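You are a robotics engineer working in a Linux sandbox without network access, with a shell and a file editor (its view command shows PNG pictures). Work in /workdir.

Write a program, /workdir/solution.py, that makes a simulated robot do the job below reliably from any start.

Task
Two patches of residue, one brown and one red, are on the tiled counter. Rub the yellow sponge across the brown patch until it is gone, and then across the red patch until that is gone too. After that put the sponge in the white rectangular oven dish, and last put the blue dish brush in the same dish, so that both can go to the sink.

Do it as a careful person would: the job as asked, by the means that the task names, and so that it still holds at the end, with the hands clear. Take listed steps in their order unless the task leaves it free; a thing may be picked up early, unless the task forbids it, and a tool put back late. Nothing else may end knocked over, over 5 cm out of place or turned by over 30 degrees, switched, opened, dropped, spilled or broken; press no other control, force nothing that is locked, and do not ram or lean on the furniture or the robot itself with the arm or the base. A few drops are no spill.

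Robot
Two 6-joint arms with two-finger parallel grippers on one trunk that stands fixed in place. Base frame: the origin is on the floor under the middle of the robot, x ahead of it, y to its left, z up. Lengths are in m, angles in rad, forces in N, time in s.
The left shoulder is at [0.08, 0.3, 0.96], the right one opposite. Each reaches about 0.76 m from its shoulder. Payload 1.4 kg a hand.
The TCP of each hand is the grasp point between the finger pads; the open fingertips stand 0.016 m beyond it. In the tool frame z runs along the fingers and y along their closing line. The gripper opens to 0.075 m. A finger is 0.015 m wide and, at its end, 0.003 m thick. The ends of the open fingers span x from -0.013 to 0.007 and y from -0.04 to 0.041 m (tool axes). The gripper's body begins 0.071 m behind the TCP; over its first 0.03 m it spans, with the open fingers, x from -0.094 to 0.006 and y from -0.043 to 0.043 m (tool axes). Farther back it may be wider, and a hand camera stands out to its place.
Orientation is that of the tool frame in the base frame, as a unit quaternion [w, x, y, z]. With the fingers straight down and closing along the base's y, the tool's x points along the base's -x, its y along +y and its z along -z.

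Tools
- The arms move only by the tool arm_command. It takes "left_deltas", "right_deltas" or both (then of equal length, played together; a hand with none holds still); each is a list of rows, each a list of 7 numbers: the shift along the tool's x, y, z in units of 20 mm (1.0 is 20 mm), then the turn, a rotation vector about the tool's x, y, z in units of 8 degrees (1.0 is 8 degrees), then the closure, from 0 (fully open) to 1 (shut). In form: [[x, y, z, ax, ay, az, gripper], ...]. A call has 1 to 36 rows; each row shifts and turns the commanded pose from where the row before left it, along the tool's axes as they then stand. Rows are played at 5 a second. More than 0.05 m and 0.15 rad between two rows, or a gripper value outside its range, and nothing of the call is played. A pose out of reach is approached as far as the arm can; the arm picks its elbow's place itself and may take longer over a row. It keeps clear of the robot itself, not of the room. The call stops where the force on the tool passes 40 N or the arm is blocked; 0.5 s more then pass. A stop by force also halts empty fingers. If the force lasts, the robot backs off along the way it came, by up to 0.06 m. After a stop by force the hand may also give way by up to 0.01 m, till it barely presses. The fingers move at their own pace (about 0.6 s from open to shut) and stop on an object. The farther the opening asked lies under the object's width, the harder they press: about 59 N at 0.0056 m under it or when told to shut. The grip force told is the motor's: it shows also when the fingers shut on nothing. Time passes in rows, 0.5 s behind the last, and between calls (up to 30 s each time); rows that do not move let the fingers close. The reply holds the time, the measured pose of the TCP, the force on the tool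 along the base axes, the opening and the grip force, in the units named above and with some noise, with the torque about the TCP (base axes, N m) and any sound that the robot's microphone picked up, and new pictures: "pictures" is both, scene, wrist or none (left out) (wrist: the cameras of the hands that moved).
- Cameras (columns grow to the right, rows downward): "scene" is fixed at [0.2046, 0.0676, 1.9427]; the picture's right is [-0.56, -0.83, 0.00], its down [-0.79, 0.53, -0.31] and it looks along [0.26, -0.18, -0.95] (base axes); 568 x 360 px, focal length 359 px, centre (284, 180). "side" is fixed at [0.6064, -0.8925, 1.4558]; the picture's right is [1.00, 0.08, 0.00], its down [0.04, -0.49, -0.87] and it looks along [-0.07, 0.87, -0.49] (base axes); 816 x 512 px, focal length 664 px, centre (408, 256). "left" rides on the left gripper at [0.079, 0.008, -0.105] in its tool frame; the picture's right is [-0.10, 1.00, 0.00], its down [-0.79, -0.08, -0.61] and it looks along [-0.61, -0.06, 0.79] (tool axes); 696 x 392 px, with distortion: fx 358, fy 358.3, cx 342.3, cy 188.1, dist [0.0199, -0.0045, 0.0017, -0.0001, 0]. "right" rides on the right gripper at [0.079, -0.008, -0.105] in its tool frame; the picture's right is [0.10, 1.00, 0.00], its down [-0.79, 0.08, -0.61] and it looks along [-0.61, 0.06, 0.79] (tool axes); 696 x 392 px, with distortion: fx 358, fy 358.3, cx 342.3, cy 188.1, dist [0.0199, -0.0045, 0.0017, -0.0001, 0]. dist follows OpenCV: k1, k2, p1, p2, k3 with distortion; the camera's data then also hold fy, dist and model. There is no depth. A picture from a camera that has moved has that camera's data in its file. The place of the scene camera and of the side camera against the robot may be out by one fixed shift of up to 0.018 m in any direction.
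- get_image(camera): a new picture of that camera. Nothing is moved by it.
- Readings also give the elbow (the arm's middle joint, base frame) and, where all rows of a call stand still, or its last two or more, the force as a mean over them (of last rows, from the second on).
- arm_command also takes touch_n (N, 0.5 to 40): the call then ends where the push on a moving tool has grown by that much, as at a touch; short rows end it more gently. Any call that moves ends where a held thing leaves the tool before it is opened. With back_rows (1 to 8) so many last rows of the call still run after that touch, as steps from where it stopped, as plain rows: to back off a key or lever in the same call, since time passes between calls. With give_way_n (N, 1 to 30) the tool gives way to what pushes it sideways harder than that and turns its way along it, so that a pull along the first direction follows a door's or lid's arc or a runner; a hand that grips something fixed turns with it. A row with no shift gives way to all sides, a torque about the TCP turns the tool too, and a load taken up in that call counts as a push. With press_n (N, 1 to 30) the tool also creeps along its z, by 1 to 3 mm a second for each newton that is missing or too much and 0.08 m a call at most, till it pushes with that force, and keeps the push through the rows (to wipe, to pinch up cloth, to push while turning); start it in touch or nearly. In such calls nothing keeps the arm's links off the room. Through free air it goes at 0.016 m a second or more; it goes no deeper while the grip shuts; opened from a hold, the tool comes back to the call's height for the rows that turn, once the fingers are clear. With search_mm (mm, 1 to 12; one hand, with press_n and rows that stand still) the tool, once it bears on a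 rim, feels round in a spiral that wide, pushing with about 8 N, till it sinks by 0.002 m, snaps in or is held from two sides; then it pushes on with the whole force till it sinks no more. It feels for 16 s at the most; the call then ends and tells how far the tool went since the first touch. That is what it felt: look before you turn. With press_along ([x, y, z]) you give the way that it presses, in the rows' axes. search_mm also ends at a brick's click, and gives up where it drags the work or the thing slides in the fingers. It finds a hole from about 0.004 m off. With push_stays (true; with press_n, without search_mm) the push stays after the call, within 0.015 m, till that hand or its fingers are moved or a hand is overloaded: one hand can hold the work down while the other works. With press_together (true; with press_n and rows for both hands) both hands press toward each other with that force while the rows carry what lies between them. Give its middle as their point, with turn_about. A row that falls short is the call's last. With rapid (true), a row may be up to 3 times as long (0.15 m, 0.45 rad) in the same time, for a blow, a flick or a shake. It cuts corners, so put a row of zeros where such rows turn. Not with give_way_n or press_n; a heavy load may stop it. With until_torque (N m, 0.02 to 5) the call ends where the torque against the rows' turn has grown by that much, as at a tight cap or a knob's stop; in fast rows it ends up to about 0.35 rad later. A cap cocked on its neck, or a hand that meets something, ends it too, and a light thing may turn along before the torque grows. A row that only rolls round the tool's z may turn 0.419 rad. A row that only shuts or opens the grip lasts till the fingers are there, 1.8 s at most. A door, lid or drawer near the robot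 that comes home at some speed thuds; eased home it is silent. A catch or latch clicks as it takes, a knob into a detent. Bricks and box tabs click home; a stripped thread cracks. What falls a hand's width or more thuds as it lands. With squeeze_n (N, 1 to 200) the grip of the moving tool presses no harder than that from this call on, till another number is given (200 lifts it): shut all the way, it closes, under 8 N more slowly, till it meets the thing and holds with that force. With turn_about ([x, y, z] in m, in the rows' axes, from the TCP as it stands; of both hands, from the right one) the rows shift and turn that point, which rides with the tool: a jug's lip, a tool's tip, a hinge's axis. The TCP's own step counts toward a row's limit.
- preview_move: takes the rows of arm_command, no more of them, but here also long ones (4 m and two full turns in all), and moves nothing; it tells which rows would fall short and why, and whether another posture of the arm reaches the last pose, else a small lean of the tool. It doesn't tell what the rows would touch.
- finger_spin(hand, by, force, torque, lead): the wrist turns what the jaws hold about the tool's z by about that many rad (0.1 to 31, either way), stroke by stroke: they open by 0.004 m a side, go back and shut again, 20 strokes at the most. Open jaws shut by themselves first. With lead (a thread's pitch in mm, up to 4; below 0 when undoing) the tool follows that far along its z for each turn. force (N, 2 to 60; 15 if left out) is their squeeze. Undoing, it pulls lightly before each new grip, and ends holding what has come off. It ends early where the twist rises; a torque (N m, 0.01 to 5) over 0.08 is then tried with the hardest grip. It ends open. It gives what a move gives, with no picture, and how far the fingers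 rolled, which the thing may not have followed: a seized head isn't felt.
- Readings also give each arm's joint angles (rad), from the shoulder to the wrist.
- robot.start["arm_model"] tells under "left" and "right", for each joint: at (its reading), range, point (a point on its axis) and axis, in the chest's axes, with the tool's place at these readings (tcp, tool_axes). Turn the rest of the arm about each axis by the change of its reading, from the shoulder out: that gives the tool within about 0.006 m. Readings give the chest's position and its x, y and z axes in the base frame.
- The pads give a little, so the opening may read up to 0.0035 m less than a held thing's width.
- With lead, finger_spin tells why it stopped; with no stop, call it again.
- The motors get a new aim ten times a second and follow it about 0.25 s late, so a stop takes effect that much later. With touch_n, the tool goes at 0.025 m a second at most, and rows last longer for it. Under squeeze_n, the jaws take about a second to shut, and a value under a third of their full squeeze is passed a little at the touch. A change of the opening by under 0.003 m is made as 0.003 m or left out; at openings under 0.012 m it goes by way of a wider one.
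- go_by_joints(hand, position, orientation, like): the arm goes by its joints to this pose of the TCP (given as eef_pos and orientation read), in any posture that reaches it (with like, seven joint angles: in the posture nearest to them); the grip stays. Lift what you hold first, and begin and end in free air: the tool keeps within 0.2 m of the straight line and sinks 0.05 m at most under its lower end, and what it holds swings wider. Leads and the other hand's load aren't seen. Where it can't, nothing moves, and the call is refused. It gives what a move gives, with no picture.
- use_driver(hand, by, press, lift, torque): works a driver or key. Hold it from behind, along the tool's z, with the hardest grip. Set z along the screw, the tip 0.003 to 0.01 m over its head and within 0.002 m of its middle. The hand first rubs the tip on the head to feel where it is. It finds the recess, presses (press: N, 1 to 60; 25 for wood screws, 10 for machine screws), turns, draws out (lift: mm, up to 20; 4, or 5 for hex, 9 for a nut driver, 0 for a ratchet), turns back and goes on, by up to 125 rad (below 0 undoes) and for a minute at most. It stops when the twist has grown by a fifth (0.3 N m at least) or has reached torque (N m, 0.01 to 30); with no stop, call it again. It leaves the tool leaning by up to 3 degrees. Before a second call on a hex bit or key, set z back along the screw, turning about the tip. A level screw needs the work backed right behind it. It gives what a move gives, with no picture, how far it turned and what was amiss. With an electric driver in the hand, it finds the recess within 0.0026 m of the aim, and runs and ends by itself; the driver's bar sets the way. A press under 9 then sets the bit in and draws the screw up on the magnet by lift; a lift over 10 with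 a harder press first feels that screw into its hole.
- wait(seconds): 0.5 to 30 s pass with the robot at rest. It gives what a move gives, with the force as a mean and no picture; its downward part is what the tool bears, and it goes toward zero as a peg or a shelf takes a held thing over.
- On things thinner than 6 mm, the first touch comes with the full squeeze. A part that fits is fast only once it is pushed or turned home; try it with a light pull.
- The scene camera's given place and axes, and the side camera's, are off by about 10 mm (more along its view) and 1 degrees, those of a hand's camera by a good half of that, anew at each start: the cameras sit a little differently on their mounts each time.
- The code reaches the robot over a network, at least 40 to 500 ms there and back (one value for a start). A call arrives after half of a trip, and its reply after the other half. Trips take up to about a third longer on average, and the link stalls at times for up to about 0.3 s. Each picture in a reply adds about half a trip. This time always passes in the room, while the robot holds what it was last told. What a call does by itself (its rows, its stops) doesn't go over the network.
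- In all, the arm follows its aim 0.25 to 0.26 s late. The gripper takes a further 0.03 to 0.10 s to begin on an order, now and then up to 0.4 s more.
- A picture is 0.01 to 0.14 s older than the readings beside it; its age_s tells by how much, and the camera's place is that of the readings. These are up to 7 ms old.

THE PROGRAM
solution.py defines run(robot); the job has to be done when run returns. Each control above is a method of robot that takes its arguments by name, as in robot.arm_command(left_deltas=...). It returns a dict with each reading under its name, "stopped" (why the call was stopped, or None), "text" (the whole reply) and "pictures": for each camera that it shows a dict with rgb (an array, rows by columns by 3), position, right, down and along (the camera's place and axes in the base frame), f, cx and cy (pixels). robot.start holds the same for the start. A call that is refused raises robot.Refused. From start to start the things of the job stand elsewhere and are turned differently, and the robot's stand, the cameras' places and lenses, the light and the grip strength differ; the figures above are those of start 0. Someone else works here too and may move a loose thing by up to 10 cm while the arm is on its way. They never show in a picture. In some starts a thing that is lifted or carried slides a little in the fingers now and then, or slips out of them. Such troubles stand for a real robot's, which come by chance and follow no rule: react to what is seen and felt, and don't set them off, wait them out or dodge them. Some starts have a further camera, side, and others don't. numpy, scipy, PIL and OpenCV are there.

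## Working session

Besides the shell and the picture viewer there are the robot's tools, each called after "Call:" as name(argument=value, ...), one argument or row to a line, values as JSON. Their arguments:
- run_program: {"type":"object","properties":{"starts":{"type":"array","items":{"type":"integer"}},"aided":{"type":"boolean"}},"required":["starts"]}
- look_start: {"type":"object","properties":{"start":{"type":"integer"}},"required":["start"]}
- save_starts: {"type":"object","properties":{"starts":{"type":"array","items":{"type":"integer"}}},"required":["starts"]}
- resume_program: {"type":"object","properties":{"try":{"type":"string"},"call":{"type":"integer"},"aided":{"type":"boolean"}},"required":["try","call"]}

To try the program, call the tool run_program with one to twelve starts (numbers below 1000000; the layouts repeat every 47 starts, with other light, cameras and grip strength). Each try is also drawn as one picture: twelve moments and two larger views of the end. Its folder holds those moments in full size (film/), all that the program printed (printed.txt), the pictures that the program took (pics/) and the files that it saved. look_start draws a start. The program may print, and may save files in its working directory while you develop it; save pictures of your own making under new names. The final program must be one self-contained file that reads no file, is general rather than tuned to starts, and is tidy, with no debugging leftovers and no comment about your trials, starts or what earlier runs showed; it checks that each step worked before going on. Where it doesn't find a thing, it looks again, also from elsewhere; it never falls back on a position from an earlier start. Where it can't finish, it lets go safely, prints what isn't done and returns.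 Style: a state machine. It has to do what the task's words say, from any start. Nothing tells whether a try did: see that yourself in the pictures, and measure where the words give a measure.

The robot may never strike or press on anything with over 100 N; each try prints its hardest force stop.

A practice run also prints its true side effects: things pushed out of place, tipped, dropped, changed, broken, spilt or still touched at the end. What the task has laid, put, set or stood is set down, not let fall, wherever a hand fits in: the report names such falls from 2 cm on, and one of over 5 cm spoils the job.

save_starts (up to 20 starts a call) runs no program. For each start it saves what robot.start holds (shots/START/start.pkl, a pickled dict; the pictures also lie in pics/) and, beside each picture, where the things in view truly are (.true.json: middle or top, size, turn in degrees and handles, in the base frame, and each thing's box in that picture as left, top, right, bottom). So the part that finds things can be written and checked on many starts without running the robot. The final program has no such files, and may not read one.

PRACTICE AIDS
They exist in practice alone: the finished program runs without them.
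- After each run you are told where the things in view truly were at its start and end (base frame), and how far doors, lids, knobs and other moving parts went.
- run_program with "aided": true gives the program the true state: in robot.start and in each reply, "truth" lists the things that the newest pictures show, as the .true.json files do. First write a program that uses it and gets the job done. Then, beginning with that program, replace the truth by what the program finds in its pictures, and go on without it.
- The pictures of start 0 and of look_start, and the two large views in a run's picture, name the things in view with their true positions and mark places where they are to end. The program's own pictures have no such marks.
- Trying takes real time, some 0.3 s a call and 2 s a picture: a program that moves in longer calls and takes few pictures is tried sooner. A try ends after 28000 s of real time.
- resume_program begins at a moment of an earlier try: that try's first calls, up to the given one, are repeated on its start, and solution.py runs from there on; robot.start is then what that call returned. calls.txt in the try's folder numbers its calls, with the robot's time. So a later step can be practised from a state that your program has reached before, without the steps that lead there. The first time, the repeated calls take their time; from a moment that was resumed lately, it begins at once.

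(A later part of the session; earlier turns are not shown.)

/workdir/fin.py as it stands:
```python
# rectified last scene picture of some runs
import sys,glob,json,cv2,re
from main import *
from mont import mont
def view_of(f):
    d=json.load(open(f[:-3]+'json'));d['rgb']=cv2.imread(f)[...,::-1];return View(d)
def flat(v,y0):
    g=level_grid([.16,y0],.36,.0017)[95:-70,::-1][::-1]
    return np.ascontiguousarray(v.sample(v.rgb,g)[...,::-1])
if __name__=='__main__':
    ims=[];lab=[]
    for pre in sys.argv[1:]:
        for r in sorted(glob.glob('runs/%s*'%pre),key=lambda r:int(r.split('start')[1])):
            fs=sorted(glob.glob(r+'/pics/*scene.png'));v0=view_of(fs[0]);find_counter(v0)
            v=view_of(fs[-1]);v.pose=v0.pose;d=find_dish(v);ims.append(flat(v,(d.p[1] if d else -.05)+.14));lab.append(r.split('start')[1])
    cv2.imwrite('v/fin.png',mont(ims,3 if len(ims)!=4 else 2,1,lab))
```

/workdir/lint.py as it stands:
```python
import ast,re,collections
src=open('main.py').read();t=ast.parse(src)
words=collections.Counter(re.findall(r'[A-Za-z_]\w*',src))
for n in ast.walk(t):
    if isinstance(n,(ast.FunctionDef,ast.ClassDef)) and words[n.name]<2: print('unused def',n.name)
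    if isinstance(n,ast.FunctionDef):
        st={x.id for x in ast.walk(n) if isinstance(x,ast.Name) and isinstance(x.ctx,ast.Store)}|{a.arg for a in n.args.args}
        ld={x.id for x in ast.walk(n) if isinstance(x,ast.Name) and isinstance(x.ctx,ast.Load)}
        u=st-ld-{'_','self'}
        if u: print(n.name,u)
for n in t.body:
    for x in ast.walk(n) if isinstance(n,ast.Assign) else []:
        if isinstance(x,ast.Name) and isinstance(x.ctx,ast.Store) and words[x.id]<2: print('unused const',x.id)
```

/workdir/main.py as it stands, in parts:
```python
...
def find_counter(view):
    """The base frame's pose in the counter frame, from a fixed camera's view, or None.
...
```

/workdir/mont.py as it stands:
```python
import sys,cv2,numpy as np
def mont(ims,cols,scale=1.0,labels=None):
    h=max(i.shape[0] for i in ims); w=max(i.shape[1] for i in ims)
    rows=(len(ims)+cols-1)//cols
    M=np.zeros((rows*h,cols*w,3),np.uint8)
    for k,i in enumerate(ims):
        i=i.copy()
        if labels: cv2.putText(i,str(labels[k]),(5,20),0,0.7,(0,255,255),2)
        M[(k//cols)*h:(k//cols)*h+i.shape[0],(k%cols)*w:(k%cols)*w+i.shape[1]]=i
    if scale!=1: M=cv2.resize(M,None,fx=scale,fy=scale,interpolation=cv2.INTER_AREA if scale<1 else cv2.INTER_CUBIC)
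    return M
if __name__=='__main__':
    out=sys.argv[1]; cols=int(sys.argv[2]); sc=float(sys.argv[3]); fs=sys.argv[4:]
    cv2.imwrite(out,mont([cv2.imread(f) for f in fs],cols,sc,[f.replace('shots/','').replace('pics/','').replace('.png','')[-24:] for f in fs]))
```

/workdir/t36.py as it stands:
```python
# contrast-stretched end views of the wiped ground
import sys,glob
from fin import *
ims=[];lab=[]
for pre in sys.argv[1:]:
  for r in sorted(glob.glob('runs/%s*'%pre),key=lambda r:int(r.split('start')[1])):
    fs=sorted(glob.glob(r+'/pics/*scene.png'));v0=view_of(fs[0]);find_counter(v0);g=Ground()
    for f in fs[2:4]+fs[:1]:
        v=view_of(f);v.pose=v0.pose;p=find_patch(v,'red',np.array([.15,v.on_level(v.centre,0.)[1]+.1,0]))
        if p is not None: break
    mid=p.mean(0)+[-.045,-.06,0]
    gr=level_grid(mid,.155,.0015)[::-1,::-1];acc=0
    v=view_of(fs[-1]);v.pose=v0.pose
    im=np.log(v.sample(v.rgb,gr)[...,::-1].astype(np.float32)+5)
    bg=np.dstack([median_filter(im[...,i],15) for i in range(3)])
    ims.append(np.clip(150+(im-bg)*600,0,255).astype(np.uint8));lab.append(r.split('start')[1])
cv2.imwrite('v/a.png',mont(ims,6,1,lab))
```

Call:
run_program(
  starts=[279,280,281,282,283,284,285,286,287,288,289,290],
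)

```text
start 279: the program ran to its end; ended at 222 s after 98 calls; force stops 0; side effects: none; picture: runs/038_start279/film.png
truly, at the start (base frame, m): sponge middle [0.523, -0.404, 0.928]; oven dish middle [0.339, -0.58, 0.942], turned -45.0 degrees; dish brush middle [0.184, -0.669, 0.932], turned 128.0 degrees; top drawer middle [0.207, -0.752, 0.78], slid to 0.0 (shut 0.0, open 0.475)
truly, at the end (base frame, m): sponge middle [0.408, -0.615, 0.934]; oven dish middle [0.339, -0.58, 0.942], turned -45.0 degrees; dish brush middle [0.312, -0.603, 0.938], turned 114.0 degrees; left front burner knob middle [-0.163, -0.82, 0.832], turned to 128.0 degrees (shut 0.0, open 170.0); top drawer middle [0.207, -0.752, 0.78], slid to 0.0 (shut 0.0, open 0.475)
truly, parts that move: top drawer slides from 0 (shut) to 475 (open) mm: 0 at the start, 0 to 0 on the way, 0 at the end; kitchen scale tare button slides from 0 (shut) to 2 (open) mm: -0 at the start, -0 to -0 on the way, -0 at the end; right pan cupboard door turns from 0 (shut) to 108 (open) degrees: 0 at the start, 0 to 0 on the way, 0 at the end; dial turns from 0 (shut) to 355 (open) degrees: 0 at the start, 0 to 0 on the way, 0 at the end; left front burner knob turns from 0 (shut) to 170 (open) degrees: 128 at the start, 128 to 128 on the way, 128 at the end
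Done: both patches are gone, and the sponge and the brush are in the dish.

start 280: the program ran to its end; ended at 189 s after 100 calls; force stops 0; side effects: none; picture: runs/038_start280/film.png
truly, at the start (base frame, m): sponge middle [0.64, 0.147, 0.928]; oven dish middle [0.67, -0.078, 0.942], turned 178.0 degrees; dish brush middle [0.627, -0.274, 0.932], turned 173.0 degrees; left front burner knob middle [0.464, -0.595, 0.832], turned to 128.0 degrees (shut 0.0, open 170.0); top drawer middle [0.678, -0.285, 0.78], slid to 0.0 (shut 0.0, open 0.475); right pan cupboard door middle [0.479, 0.185, 0.51], turned to 0.0 degrees (shut 0.0, open 108.0); left rear burner knob middle [0.464, -0.705, 0.832], turned to 128.0 degrees (shut 0.0, open 170.0); second drawer middle [0.678, -0.285, 0.636], slid to 0.0 (shut 0.0, open 0.475)
truly, at the end (base frame, m): sponge middle [0.607, -0.047, 0.934]; oven dish middle [0.67, -0.078, 0.942], turned 178.0 degrees; dish brush middle [0.659, -0.106, 0.938], turned -162.0 degrees; left front burner knob middle [0.464, -0.595, 0.832], turned to 128.0 degrees (shut 0.0, open 170.0); left rear burner knob middle [0.464, -0.705, 0.832], turned to 128.0 degrees (shut 0.0, open 170.0); glass pot lid middle [0.58, 0.7, 0.949], turned -90.0 degrees
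truly, parts that move: left front burner knob turns from 0 (shut) to 170 (open) degrees: 128 at the start, 128 to 128 on the way, 128 at the end; top drawer slides from 0 (shut) to 475 (open) mm: 0 at the start, 0 to 0 on the way, 0 at the end; right pan cupboard door turns from 0 (shut) to 108 (open) degrees: 0 at the start, 0 to 0 on the way, 0 at the end; left rear burner knob turns from 0 (shut) to 170 (open) degrees: 128 at the start, 128 to 128 on the way, 128 at the end; second drawer slides from 0 (shut) to 475 (open) mm: 0 at the start, 0 to 0 on the way, 0 at the end; kitchen scale tare button slides from 0 (shut) to 2 (open) mm: -0 at the start, -0 to -0 on the way, -0 at the end; third drawer slides from 0 (shut) to 475 (open) mm: 0 at the start, 0 to 0 on the way, 0 at the end; dial turns from 0 (shut) to 355 (open) degrees: 0 at the start, 0 to 0 on the way, 0 at the end
Done: both patches are gone, and the sponge and the brush are in the dish.

start 281: the program ran to its end; ended at 144 s after 70 calls; force stops 0; side effects: none; picture: runs/038_start281/film.png
truly, at the start (base frame, m): sponge middle [0.504, -0.414, 0.928]; oven dish middle [0.418, -0.614, 0.942], turned -45.0 degrees; dish brush middle [0.226, -0.728, 0.932], turned 121.0 degrees; top drawer middle [0.242, -0.716, 0.78], slid to 0.0 (shut 0.0, open 0.475)
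truly, at the end (base frame, m): sponge middle [0.383, -0.543, 0.934]; oven dish middle [0.418, -0.614, 0.942], turned -45.0 degrees; dish brush middle [0.405, -0.621, 0.938], turned 160.0 degrees; left front burner knob middle [-0.128, -0.784, 0.832], turned to 128.0 degrees (shut 0.0, open 170.0); top drawer middle [0.242, -0.716, 0.78], slid to 0.0 (shut 0.0, open 0.475); left rear burner knob middle [-0.206, -0.862, 0.832], turned to 128.0 degrees (shut 0.0, open 170.0)
truly, parts that move: top drawer slides from 0 (shut) to 475 (open) mm: 0 at the start, 0 to 0 on the way, 0 at the end; second drawer slides from 0 (shut) to 475 (open) mm: 0 at the start, 0 to 0 on the way, 0 at the end; dial turns from 0 (shut) to 355 (open) degrees: 0 at the start, 0 to 0 on the way, 0 at the end; kitchen scale tare button slides from 0 (shut) to 2 (open) mm: -0 at the start, -0 to -0 on the way, -0 at the end; right pan cupboard door turns from 0 (shut) to 108 (open) degrees: 0 at the start, 0 to 0 on the way, 0 at the end; third drawer slides from 0 (shut) to 475 (open) mm: 0 at the start, 0 to 0 on the way, 0 at the end; left front burner knob turns from 0 (shut) to 170 (open) degrees: 128 at the start, 128 to 128 on the way, 128 at the end; left rear burner knob turns from 0 (shut) to 170 (open) degrees: 128 at the start, 128 to 128 on the way, 128 at the end
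Done: both patches are gone, and the sponge and the brush are in the dish.

start 282: the program ran to its end; ended at 191 s after 97 calls; force stops 0; side effects: none; picture: runs/038_start282/film.png
truly, at the start (base frame, m): sponge middle [0.531, 0.105, 0.928]; oven dish middle [0.607, -0.146, 0.942], turned -165.0 degrees; dish brush middle [0.604, -0.37, 0.932], turned -10.0 degrees; left front burner knob middle [0.364, -0.645, 0.832], turned to 128.0 degrees (shut 0.0, open 170.0); left rear burner knob middle [0.364, -0.755, 0.832], turned to 128.0 degrees (shut 0.0, open 170.0); glass pot lid middle [0.48, 0.65, 0.949], turned -90.0 degrees; top drawer middle [0.578, -0.335, 0.78], slid to 0.0 (shut 0.0, open 0.475); raw poblano pepper middle [0.739, 0.242, 0.941], turned 11.0 degrees
truly, at the end (base frame, m): sponge middle [0.542, -0.144, 0.934]; oven dish middle [0.607, -0.146, 0.942], turned -165.0 degrees; dish brush middle [0.612, -0.177, 0.938], turned 35.0 degrees; left front burner knob middle [0.364, -0.645, 0.832], turned to 128.0 degrees (shut 0.0, open 170.0); glass pot lid middle [0.48, 0.65, 0.949], turned -90.0 degrees; left rear burner knob middle [0.364, -0.755, 0.832], turned to 128.0 degrees (shut 0.0, open 170.0); top drawer middle [0.578, -0.335, 0.78], slid to 0.0 (shut 0.0, open 0.475)
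truly, parts that move: left front burner knob turns from 0 (shut) to 170 (open) degrees: 128 at the start, 128 to 128 on the way, 128 at the end; left rear burner knob turns from 0 (shut) to 170 (open) degrees: 128 at the start, 128 to 128 on the way, 128 at the end; top drawer slides from 0 (shut) to 475 (open) mm: 0 at the start, 0 to 0 on the way, 0 at the end; second drawer slides from 0 (shut) to 475 (open) mm: 0 at the start, 0 to 0 on the way, 0 at the end; kitchen scale tare button slides from 0 (shut) to 2 (open) mm: -0 at the start, -0 to -0 on the way, -0 at the end; dial turns from 0 (shut) to 355 (open) degrees: 0 at the start, 0 to 0 on the way, 0 at the end
Done: both patches are gone, and the sponge and the brush are in the dish.

start 283: the program ran to its end; ended at 176 s after 98 calls; force stops 0; side effects: none; picture: runs/038_start283/film.png
truly, at the start (base frame, m): sponge middle [0.587, 0.095, 0.928]; oven dish middle [0.6, -0.12, 0.942], turned 0.0 degrees; dish brush middle [0.645, -0.297, 0.932], turned 174.0 degrees; top drawer middle [0.628, -0.335, 0.78], slid to 0.0 (shut 0.0, open 0.475); left front burner knob middle [0.414, -0.645, 0.832], turned to 128.0 degrees (shut 0.0, open 170.0); second drawer middle [0.628, -0.335, 0.636], slid to 0.0 (shut 0.0, open 0.475); glass pot lid middle [0.53, 0.65, 0.949], turned -90.0 degrees; right pan cupboard door middle [0.429, 0.135, 0.51], turned to 0.0 degrees (shut 0.0, open 108.0)
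truly, at the end (base frame, m): sponge middle [0.531, -0.092, 0.934]; oven dish middle [0.6, -0.12, 0.942], turned 0.0 degrees; dish brush middle [0.595, -0.161, 0.938], turned -169.0 degrees; left front burner knob middle [0.414, -0.645, 0.832], turned to 128.0 degrees (shut 0.0, open 170.0); glass pot lid middle [0.53, 0.65, 0.949], turned -90.0 degrees; top drawer middle [0.628, -0.335, 0.78], slid to 0.0 (shut 0.0, open 0.475); left rear burner knob middle [0.414, -0.755, 0.832], turned to 128.0 degrees (shut 0.0, open 170.0)
truly, parts that move: top drawer slides from 0 (shut) to 475 (open) mm: 0 at the start, 0 to 0 on the way, 0 at the end; left front burner knob turns from 0 (shut) to 170 (open) degrees: 128 at the start, 128 to 128 on the way, 128 at the end; second drawer slides from 0 (shut) to 475 (open) mm: 0 at the start, 0 to 0 on the way, 0 at the end; right pan cupboard door turns from 0 (shut) to 108 (open) degrees: 0 at the start, 0 to 0 on the way, 0 at the end; kitchen scale tare button slides from 0 (shut) to 2 (open) mm: -0 at the start, -0 to -0 on the way, -0 at the end; dial turns from 0 (shut) to 355 (open) degrees: 0 at the start, 0 to 0 on the way, 0 at the end; third drawer slides from 0 (shut) to 475 (open) mm: 0 at the start, 0 to 0 on the way, 0 at the end; left rear burner knob turns from 0 (shut) to 170 (open) degrees: 128 at the start, 128 to 128 on the way, 128 at the end
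Done: both patches are gone, and the sponge and the brush are in the dish.

start 284: the program ran to its end; ended at 179 s after 94 calls; force stops 0; side effects: none; picture: runs/038_start284/film.png
truly, at the start (base frame, m): sponge middle [0.598, 0.086, 0.928]; oven dish middle [0.604, -0.087, 0.942], turned -175.0 degrees; dish brush middle [0.635, -0.332, 0.932], turned -166.0 degrees; top drawer middle [0.628, -0.335, 0.78], slid to 0.0 (shut 0.0, open 0.475); second drawer middle [0.628, -0.335, 0.636], slid to 0.0 (shut 0.0, open 0.475); right pan cupboard door middle [0.429, 0.135, 0.51], turned to 0.0 degrees (shut 0.0, open 108.0)
truly, at the end (base frame, m): sponge middle [0.532, -0.063, 0.934]; oven dish middle [0.604, -0.087, 0.942], turned -175.0 degrees; dish brush middle [0.602, -0.121, 0.938], turned -160.0 degrees; left front burner knob middle [0.414, -0.645, 0.832], turned to 128.0 degrees (shut 0.0, open 170.0); glass pot lid middle [0.53, 0.65, 0.949], turned -90.0 degrees; top drawer middle [0.628, -0.335, 0.78], slid to 0.0 (shut 0.0, open 0.475); left rear burner knob middle [0.414, -0.755, 0.832], turned to 128.0 degrees (shut 0.0, open 170.0)
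truly, parts that move: top drawer slides from 0 (shut) to 475 (open) mm: 0 at the start, 0 to 0 on the way, 0 at the end; second drawer slides from 0 (shut) to 475 (open) mm: 0 at the start, 0 to 0 on the way, 0 at the end; right pan cupboard door turns from 0 (shut) to 108 (open) degrees: 0 at the start, 0 to 0 on the way, 0 at the end; kitchen scale tare button slides from 0 (shut) to 2 (open) mm: -0 at the start, -0 to -0 on the way, -0 at the end; left front burner knob turns from 0 (shut) to 170 (open) degrees: 128 at the start, 128 to 128 on the way, 128 at the end; left rear burner knob turns from 0 (shut) to 170 (open) degrees: 128 at the start, 128 to 128 on the way, 128 at the end
Done: both patches are gone, and the sponge and the brush are in the dish.

start 285: the program ran to its end; ended at 206 s after 97 calls; force stops 0; side effects: none; picture: runs/038_start285/film.png
truly, at the start (base frame, m): sponge middle [0.591, 0.164, 0.928]; oven dish middle [0.612, -0.054, 0.942], turned -172.0 degrees; dish brush middle [0.483, -0.328, 0.932], turned 132.0 degrees; top drawer middle [0.628, -0.285, 0.78], slid to 0.0 (shut 0.0, open 0.475); right pan cupboard door middle [0.429, 0.185, 0.51], turned to 0.0 degrees (shut 0.0, open 108.0); second drawer middle [0.628, -0.285, 0.636], slid to 0.0 (shut 0.0, open 0.475)
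truly, at the end (base frame, m): sponge middle [0.538, -0.036, 0.934]; oven dish middle [0.612, -0.054, 0.942], turned -172.0 degrees; dish brush middle [0.603, -0.091, 0.938], turned -153.0 degrees; left front burner knob middle [0.414, -0.595, 0.832], turned to 128.0 degrees (shut 0.0, open 170.0); left rear burner knob middle [0.414, -0.705, 0.832], turned to 128.0 degrees (shut 0.0, open 170.0); glass pot lid middle [0.53, 0.7, 0.949], turned -90.0 degrees; top drawer middle [0.628, -0.285, 0.78], slid to 0.0 (shut 0.0, open 0.475)
truly, parts that move: top drawer slides from 0 (shut) to 475 (open) mm: 0 at the start, 0 to 0 on the way, 0 at the end; right pan cupboard door turns from 0 (shut) to 108 (open) degrees: 0 at the start, 0 to 0 on the way, 0 at the end; second drawer slides from 0 (shut) to 475 (open) mm: 0 at the start, 0 to 0 on the way, 0 at the end; left front burner knob turns from 0 (shut) to 170 (open) degrees: 128 at the start, 128 to 128 on the way, 128 at the end; left rear burner knob turns from 0 (shut) to 170 (open) degrees: 128 at the start, 128 to 128 on the way, 128 at the end; kitchen scale tare button slides from 0 (shut) to 2 (open) mm: -0 at the start, -0 to -0 on the way, -0 at the end
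Done: both patches are gone, and the sponge and the brush are in the dish.

start 286: the program ran to its end; ended at 279 s after 128 calls; force stops 0; side effects: none; picture: runs/038_start286/film.png
truly, at the start (base frame, m): sponge middle [0.549, 0.056, 0.928]; oven dish middle [0.55, -0.12, 0.942], turned 0.0 degrees; dish brush middle [0.549, -0.34, 0.932], turned -174.0 degrees; left front burner knob middle [0.364, -0.645, 0.832], turned to 128.0 degrees (shut 0.0, open 170.0); glass pot lid middle [0.48, 0.65, 0.949], turned -90.0 degrees; left rear burner knob middle [0.364, -0.755, 0.832], turned to 128.0 degrees (shut 0.0, open 170.0); top drawer middle [0.578, -0.335, 0.78], slid to 0.0 (shut 0.0, open 0.475)
truly, at the end (base frame, m): sponge middle [0.471, -0.098, 0.934]; oven dish middle [0.55, -0.12, 0.942], turned 0.0 degrees; dish brush middle [0.54, -0.166, 0.938], turned -169.0 degrees; left front burner knob middle [0.364, -0.645, 0.832], turned to 128.0 degrees (shut 0.0, open 170.0); glass pot lid middle [0.48, 0.65, 0.949], turned -90.0 degrees; left rear burner knob middle [0.364, -0.755, 0.832], turned to 128.0 degrees (shut 0.0, open 170.0); top drawer middle [0.578, -0.335, 0.78], slid to 0.0 (shut 0.0, open 0.475)
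truly, parts that move: left front burner knob turns from 0 (shut) to 170 (open) degrees: 128 at the start, 128 to 128 on the way, 128 at the end; left rear burner knob turns from 0 (shut) to 170 (open) degrees: 128 at the start, 128 to 128 on the way, 128 at the end; top drawer slides from 0 (shut) to 475 (open) mm: 0 at the start, 0 to 0 on the way, 0 at the end; kitchen scale tare button slides from 0 (shut) to 2 (open) mm: -0 at the start, -0 to -0 on the way, -0 at the end; second drawer slides from 0 (shut) to 475 (open) mm: 0 at the start, 0 to 0 on the way, 0 at the end; dial turns from 0 (shut) to 355 (open) degrees: 0 at the start, 0 to 0 on the way, 0 at the end
STOW: the brush isn't in the hand
TAKE: the brush doesn't show where it lay
Done: both patches are gone, and the sponge and the brush are in the dish.

start 287: the program ran to its end; ended at 245 s after 123 calls; force stops 0; side effects: none; picture: runs/038_start287/film.png
truly, at the start (base frame, m): sponge middle [0.591, 0.036, 0.928]; oven dish middle [0.587, -0.162, 0.942], turned -5.0 degrees; dish brush middle [0.55, -0.432, 0.932], turned 93.0 degrees; top drawer middle [0.628, -0.385, 0.78], slid to 0.0 (shut 0.0, open 0.475); second drawer middle [0.628, -0.385, 0.636], slid to 0.0 (shut 0.0, open 0.475); right pan cupboard door middle [0.429, 0.085, 0.51], turned to 0.0 degrees (shut 0.0, open 108.0)
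truly, at the end (base frame, m): sponge middle [0.536, -0.122, 0.934]; oven dish middle [0.587, -0.162, 0.942], turned -5.0 degrees; dish brush middle [0.581, -0.212, 0.938], turned 167.0 degrees; left front burner knob middle [0.414, -0.695, 0.832], turned to 128.0 degrees (shut 0.0, open 170.0); top drawer middle [0.628, -0.385, 0.78], slid to 0.0 (shut 0.0, open 0.475)
truly, parts that move: top drawer slides from 0 (shut) to 475 (open) mm: 0 at the start, 0 to 0 on the way, 0 at the end; second drawer slides from 0 (shut) to 475 (open) mm: 0 at the start, 0 to 0 on the way, 0 at the end; right pan cupboard door turns from 0 (shut) to 108 (open) degrees: 0 at the start, 0 to 0 on the way, 0 at the end; kitchen scale tare button slides from 0 (shut) to 2 (open) mm: -0 at the start, -0 to -0 on the way, -0 at the end; left rear burner knob turns from 0 (shut) to 170 (open) degrees: 128 at the start, 128 to 128 on the way, 128 at the end; dial turns from 0 (shut) to 355 (open) degrees: 0 at the start, 0 to 0 on the way, 0 at the end; left front burner knob turns from 0 (shut) to 170 (open) degrees: 128 at the start, 128 to 128 on the way, 128 at the end
LIFT: the brush has slid in the fingers
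Done: both patches are gone, and the sponge and the brush are in the dish.

start 288: the program ran to its end; ended at 197 s after 84 calls; force stops 0; side effects: none; picture: runs/038_start288/film.png
truly, at the start (base frame, m): sponge middle [0.49, -0.405, 0.928]; oven dish middle [0.339, -0.58, 0.942], turned -45.0 degrees; dish brush middle [0.214, -0.707, 0.932], turned 125.0 degrees; top drawer middle [0.207, -0.752, 0.78], slid to 0.0 (shut 0.0, open 0.475)
truly, at the end (base frame, m): sponge middle [0.3, -0.51, 0.934]; oven dish middle [0.339, -0.58, 0.942], turned -45.0 degrees; dish brush middle [0.317, -0.595, 0.938], turned 155.0 degrees; left front burner knob middle [-0.163, -0.82, 0.832], turned to 128.0 degrees (shut 0.0, open 170.0); top drawer middle [0.207, -0.752, 0.78], slid to 0.0 (shut 0.0, open 0.475)
truly, parts that move: top drawer slides from 0 (shut) to 475 (open) mm: 0 at the start, 0 to 0 on the way, 0 at the end; second drawer slides from 0 (shut) to 475 (open) mm: 0 at the start, 0 to 0 on the way, 0 at the end; kitchen scale tare button slides from 0 (shut) to 2 (open) mm: -0 at the start, -0 to -0 on the way, -0 at the end; right pan cupboard door turns from 0 (shut) to 108 (open) degrees: 0 at the start, 0 to 0 on the way, 0 at the end; dial turns from 0 (shut) to 355 (open) degrees: 0 at the start, 0 to 0 on the way, 0 at the end; third drawer slides from 0 (shut) to 475 (open) mm: 0 at the start, 0 to 0 on the way, 0 at the end; left front burner knob turns from 0 (shut) to 170 (open) degrees: 128 at the start, 128 to 128 on the way, 128 at the end
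Done: both patches are gone, and the sponge and the brush are in the dish.

start 289: the program ran to its end; ended at 205 s after 100 calls; force stops 0; side effects: none; picture: runs/038_start289/film.png
truly, at the start (base frame, m): sponge middle [0.525, 0.166, 0.928]; oven dish middle [0.55, -0.07, 0.942], turned 0.0 degrees; dish brush middle [0.626, -0.276, 0.932], turned -23.0 degrees; left front burner knob middle [0.364, -0.595, 0.832], turned to 128.0 degrees (shut 0.0, open 170.0); left rear burner knob middle [0.364, -0.705, 0.832], turned to 128.0 degrees (shut 0.0, open 170.0); raw poblano pepper middle [0.739, 0.292, 0.941], turned 11.0 degrees; glass pot lid middle [0.48, 0.7, 0.949], turned -90.0 degrees
truly, at the end (base frame, m): sponge middle [0.481, -0.04, 0.934]; oven dish middle [0.55, -0.07, 0.942], turned 0.0 degrees; dish brush middle [0.55, -0.093, 0.938], turned 20.0 degrees; left front burner knob middle [0.364, -0.595, 0.832], turned to 128.0 degrees (shut 0.0, open 170.0); left rear burner knob middle [0.364, -0.705, 0.832], turned to 128.0 degrees (shut 0.0, open 170.0); glass pot lid middle [0.48, 0.7, 0.949], turned -90.0 degrees; charred poblano pepper middle [0.601, -0.697, 0.968], turned 70.0 degrees; top drawer middle [0.578, -0.285, 0.78], slid to 0.0 (shut 0.0, open 0.475)
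truly, parts that move: left front burner knob turns from 0 (shut) to 170 (open) degrees: 128 at the start, 128 to 128 on the way, 128 at the end; left rear burner knob turns from 0 (shut) to 170 (open) degrees: 128 at the start, 128 to 128 on the way, 128 at the end; kitchen scale tare button slides from 0 (shut) to 2 (open) mm: -0 at the start, -0 to -0 on the way, -0 at the end; top drawer slides from 0 (shut) to 475 (open) mm: 0 at the start, 0 to 0 on the way, 0 at the end; second drawer slides from 0 (shut) to 475 (open) mm: 0 at the start, 0 to 0 on the way, 0 at the end; right pan cupboard door turns from 0 (shut) to 108 (open) degrees: 0 at the start, 0 to 0 on the way, 0 at the end; dial turns from 0 (shut) to 355 (open) degrees: 0 at the start, 0 to 0 on the way, 0 at the end; third drawer slides from 0 (shut) to 475 (open) mm: 0 at the start, 0 to 0 on the way, 0 at the end
Done: both patches are gone, and the sponge and the brush are in the dish.

start 290: the program ran to its end; ended at 222 s after 107 calls; force stops 0; side effects: none; picture: runs/038_start290/film.png
truly, at the start (base frame, m): sponge middle [0.638, 0.173, 0.928]; oven dish middle [0.679, -0.071, 0.942], turned -5.0 degrees; dish brush middle [0.68, -0.31, 0.932], turned -16.0 degrees; top drawer middle [0.678, -0.285, 0.78], slid to 0.0 (shut 0.0, open 0.475); right pan cupboard door middle [0.479, 0.185, 0.51], turned to 0.0 degrees (shut 0.0, open 108.0); second drawer middle [0.678, -0.285, 0.636], slid to 0.0 (shut 0.0, open 0.475)
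truly, at the end (base frame, m): sponge middle [0.609, -0.042, 0.934]; oven dish middle [0.679, -0.071, 0.942], turned -5.0 degrees; dish brush middle [0.664, -0.101, 0.938], turned 13.0 degrees; left front burner knob middle [0.464, -0.595, 0.832], turned to 128.0 degrees (shut 0.0, open 170.0); left rear burner knob middle [0.464, -0.705, 0.832], turned to 128.0 degrees (shut 0.0, open 170.0); glass pot lid middle [0.58, 0.7, 0.949], turned -90.0 degrees
truly, parts that move: top drawer slides from 0 (shut) to 475 (open) mm: 0 at the start, 0 to 0 on the way, 0 at the end; right pan cupboard door turns from 0 (shut) to 108 (open) degrees: 0 at the start, 0 to 0 on the way, 0 at the end; second drawer slides from 0 (shut) to 475 (open) mm: 0 at the start, 0 to 0 on the way, 0 at the end; left rear burner knob turns from 0 (shut) to 170 (open) degrees: 128 at the start, 128 to 128 on the way, 128 at the end; left front burner knob turns from 0 (shut) to 170 (open) degrees: 128 at the start, 128 to 128 on the way, 128 at the end; kitchen scale tare button slides from 0 (shut) to 2 (open) mm: -0 at the start, -0 to -0 on the way, -0 at the end; dial turns from 0 (shut) to 355 (open) degrees: 0 at the start, 0 to 0 on the way, 0 at the end
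Done: both patches are gone, and the sponge and the brush are in the dish.
```

```bash
cd /workdir && python3 fin.py 038; sed -i '1a from scipy.ndimage import median_filter' t36.py; python3 t36.py 038
```

```text
(no output)
```

View /workdir/v/fin.png

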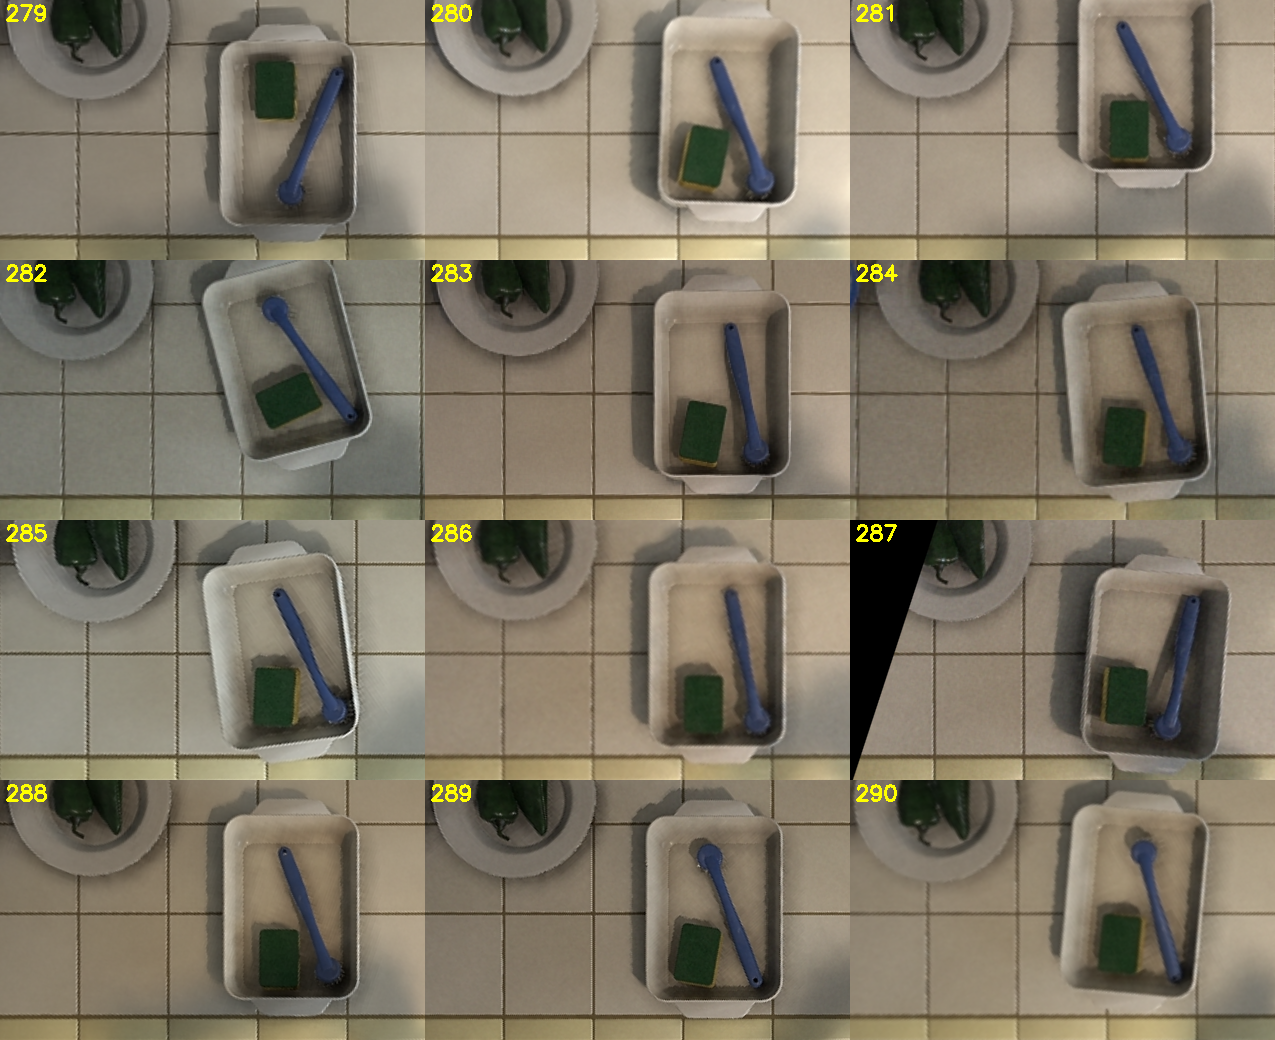

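View /workdir/v/a.png

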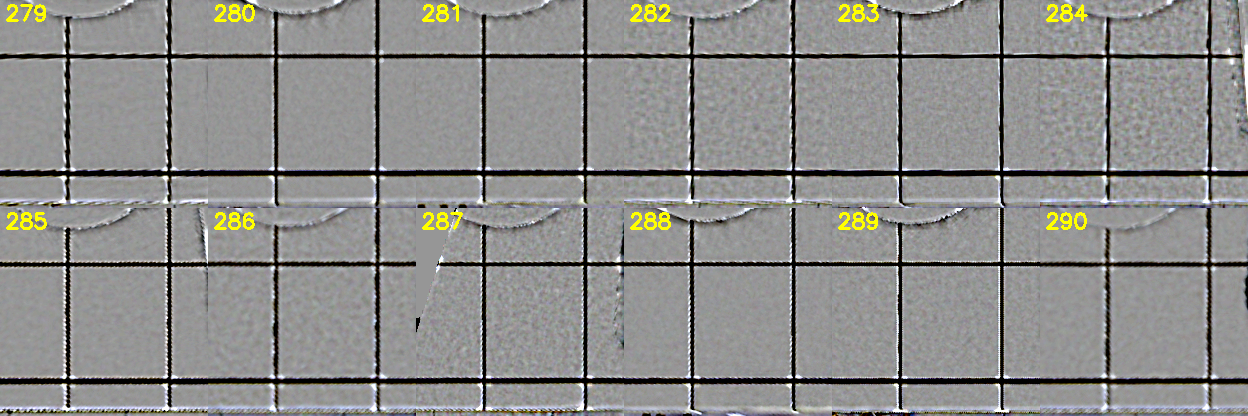

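```bash
cd /workdir && ls runs/038_start286/pics | grep png | tail -14 | tr '\n' ' '; python3 - <<'E'
import glob,cv2
from fin import *
r='runs/038_start286';fs=sorted(glob.glob(r+'/pics/*scene.png'));v0=view_of(fs[0]);find_counter(v0)
ims=[];lab=[]
for f in fs[-6:]:
    v=view_of(f);v.pose=v0.pose;ims.append(flat(v,-.15));lab.append(f[-13:-10])
cv2.imwrite('v/a.png',mont(ims,3,1,lab))
E
tail -32 runs/038_start286/calls.txt | tr '\n' ';'
```

```text
103_right.png 108_right.png 114_right.png 117_right.png 124_scene.png 127_right.png 128_scene.png 131_scene.png 134_right.png 136_right.png 143_right.png 145_right.png 147_scene.png 153_scene.png 97 219.0 s arm_command;98 220.1 s go_by_joints;99 224.3 s arm_command;100 224.7 s get_image;101 227.8 s arm_command;102 232.3 s arm_command;103 232.7 s get_image;104 233.4 s get_image;105 234.8 s arm_command;106 239.0 s arm_command;107 239.3 s get_image;108 242.7 s arm_command;109 246.8 s arm_command;110 247.1 s get_image;111 249.1 s arm_command;112 249.4 s get_image;113 251.5 s arm_command;114 254.5 s arm_command;115 255.8 s arm_command;116 257.8 s arm_command;117 259.2 s arm_command;118 259.6 s get_image;119 261.2 s arm_command;120 261.5 s get_image;121 264.9 s arm_command;122 265.3 s get_image;123 268.1 s arm_command;124 269.8 s arm_command;125 271.4 s arm_command;126 273.5 s arm_command;127 278.1 s arm_command;128 278.5 s get_image;
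```

View /workdir/v/a.png

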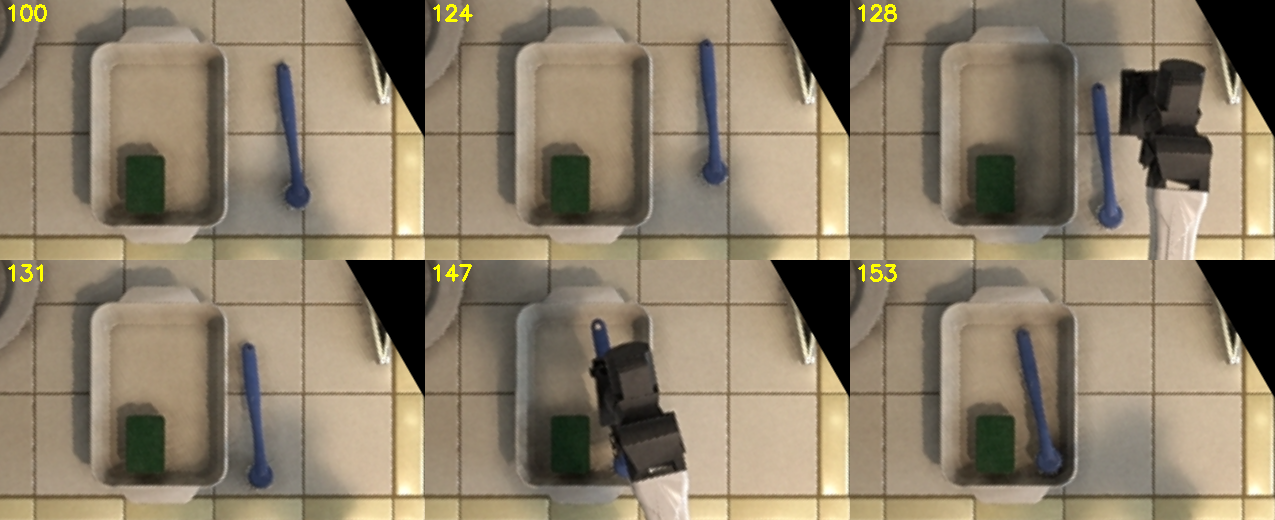

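```bash
cd /workdir && cmp solution.py final_v3.py && grep -n "open(\|imwrite\|imread\|pickle\|truth\|np.load\|^import\|^from\|print(" solution.py; grep -n -i "start [0-9]\|trial\|earlier run\|debug\|todo" solution.py; python3 lint.py | tr '\n' ';' | cut -c1-600
```

```text
5:from many candidates by reach and clearance. The state machine at the end does the steps in
9:from collections import Counter, namedtuple
10:from enum import Enum, auto
12:import cv2
13:import numpy as np
14:from scipy.optimize import least_squares
15:from scipy.spatial.transform import Rotation
983:def wide_open(sponge):
992:    tips = tip_offsets(R, wide_open(sponge))
996:    return grasps(arm, sponge, ground, Pose(place, R), awkward, lying(0, 0, back), wide_open(sponge))
1078:    return plan_laying(arm, hold, sponge, places[near], cost[near], wide_open(sponge), ground, [-24, -16, -8, 0, 10])
1535:                print(f"{state.name}: {setback}")
1678:                self.plan = plan_laying(arm, hold, thing, *spots, wide_open(thing), self.ground, [0, -8])
1759:        print(f"Finished, but {'; '.join(job.flaws)}." if job.flaws else
1762:        print(f"Stopped, as {reason}. Not done: {'; '.join(TASKS[task] for task in job.tasks)}.")
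1766:            print(f"While withdrawing: {setback}")
269:            trial = misses(change + np.vstack([np.zeros(6), 1e-5 * np.eye(6)]))
270:            slope = np.clip((trial[1:] - trial[0]).T / 1e-5, -3000, 3000)
271:            weight = 0.2 / width ** 2 / (1 + (trial[0] / width) ** 2) ** 2
273:            change = change - np.linalg.solve(normal, slope.T @ (weight * trial[0]) + stiffness @ change)
unused def __matmul__;unused def __getitem__;unused def survey;unused def review;unused def choose;unused def inspect;unused def set_aside;unused def stow;unused def recover;
```

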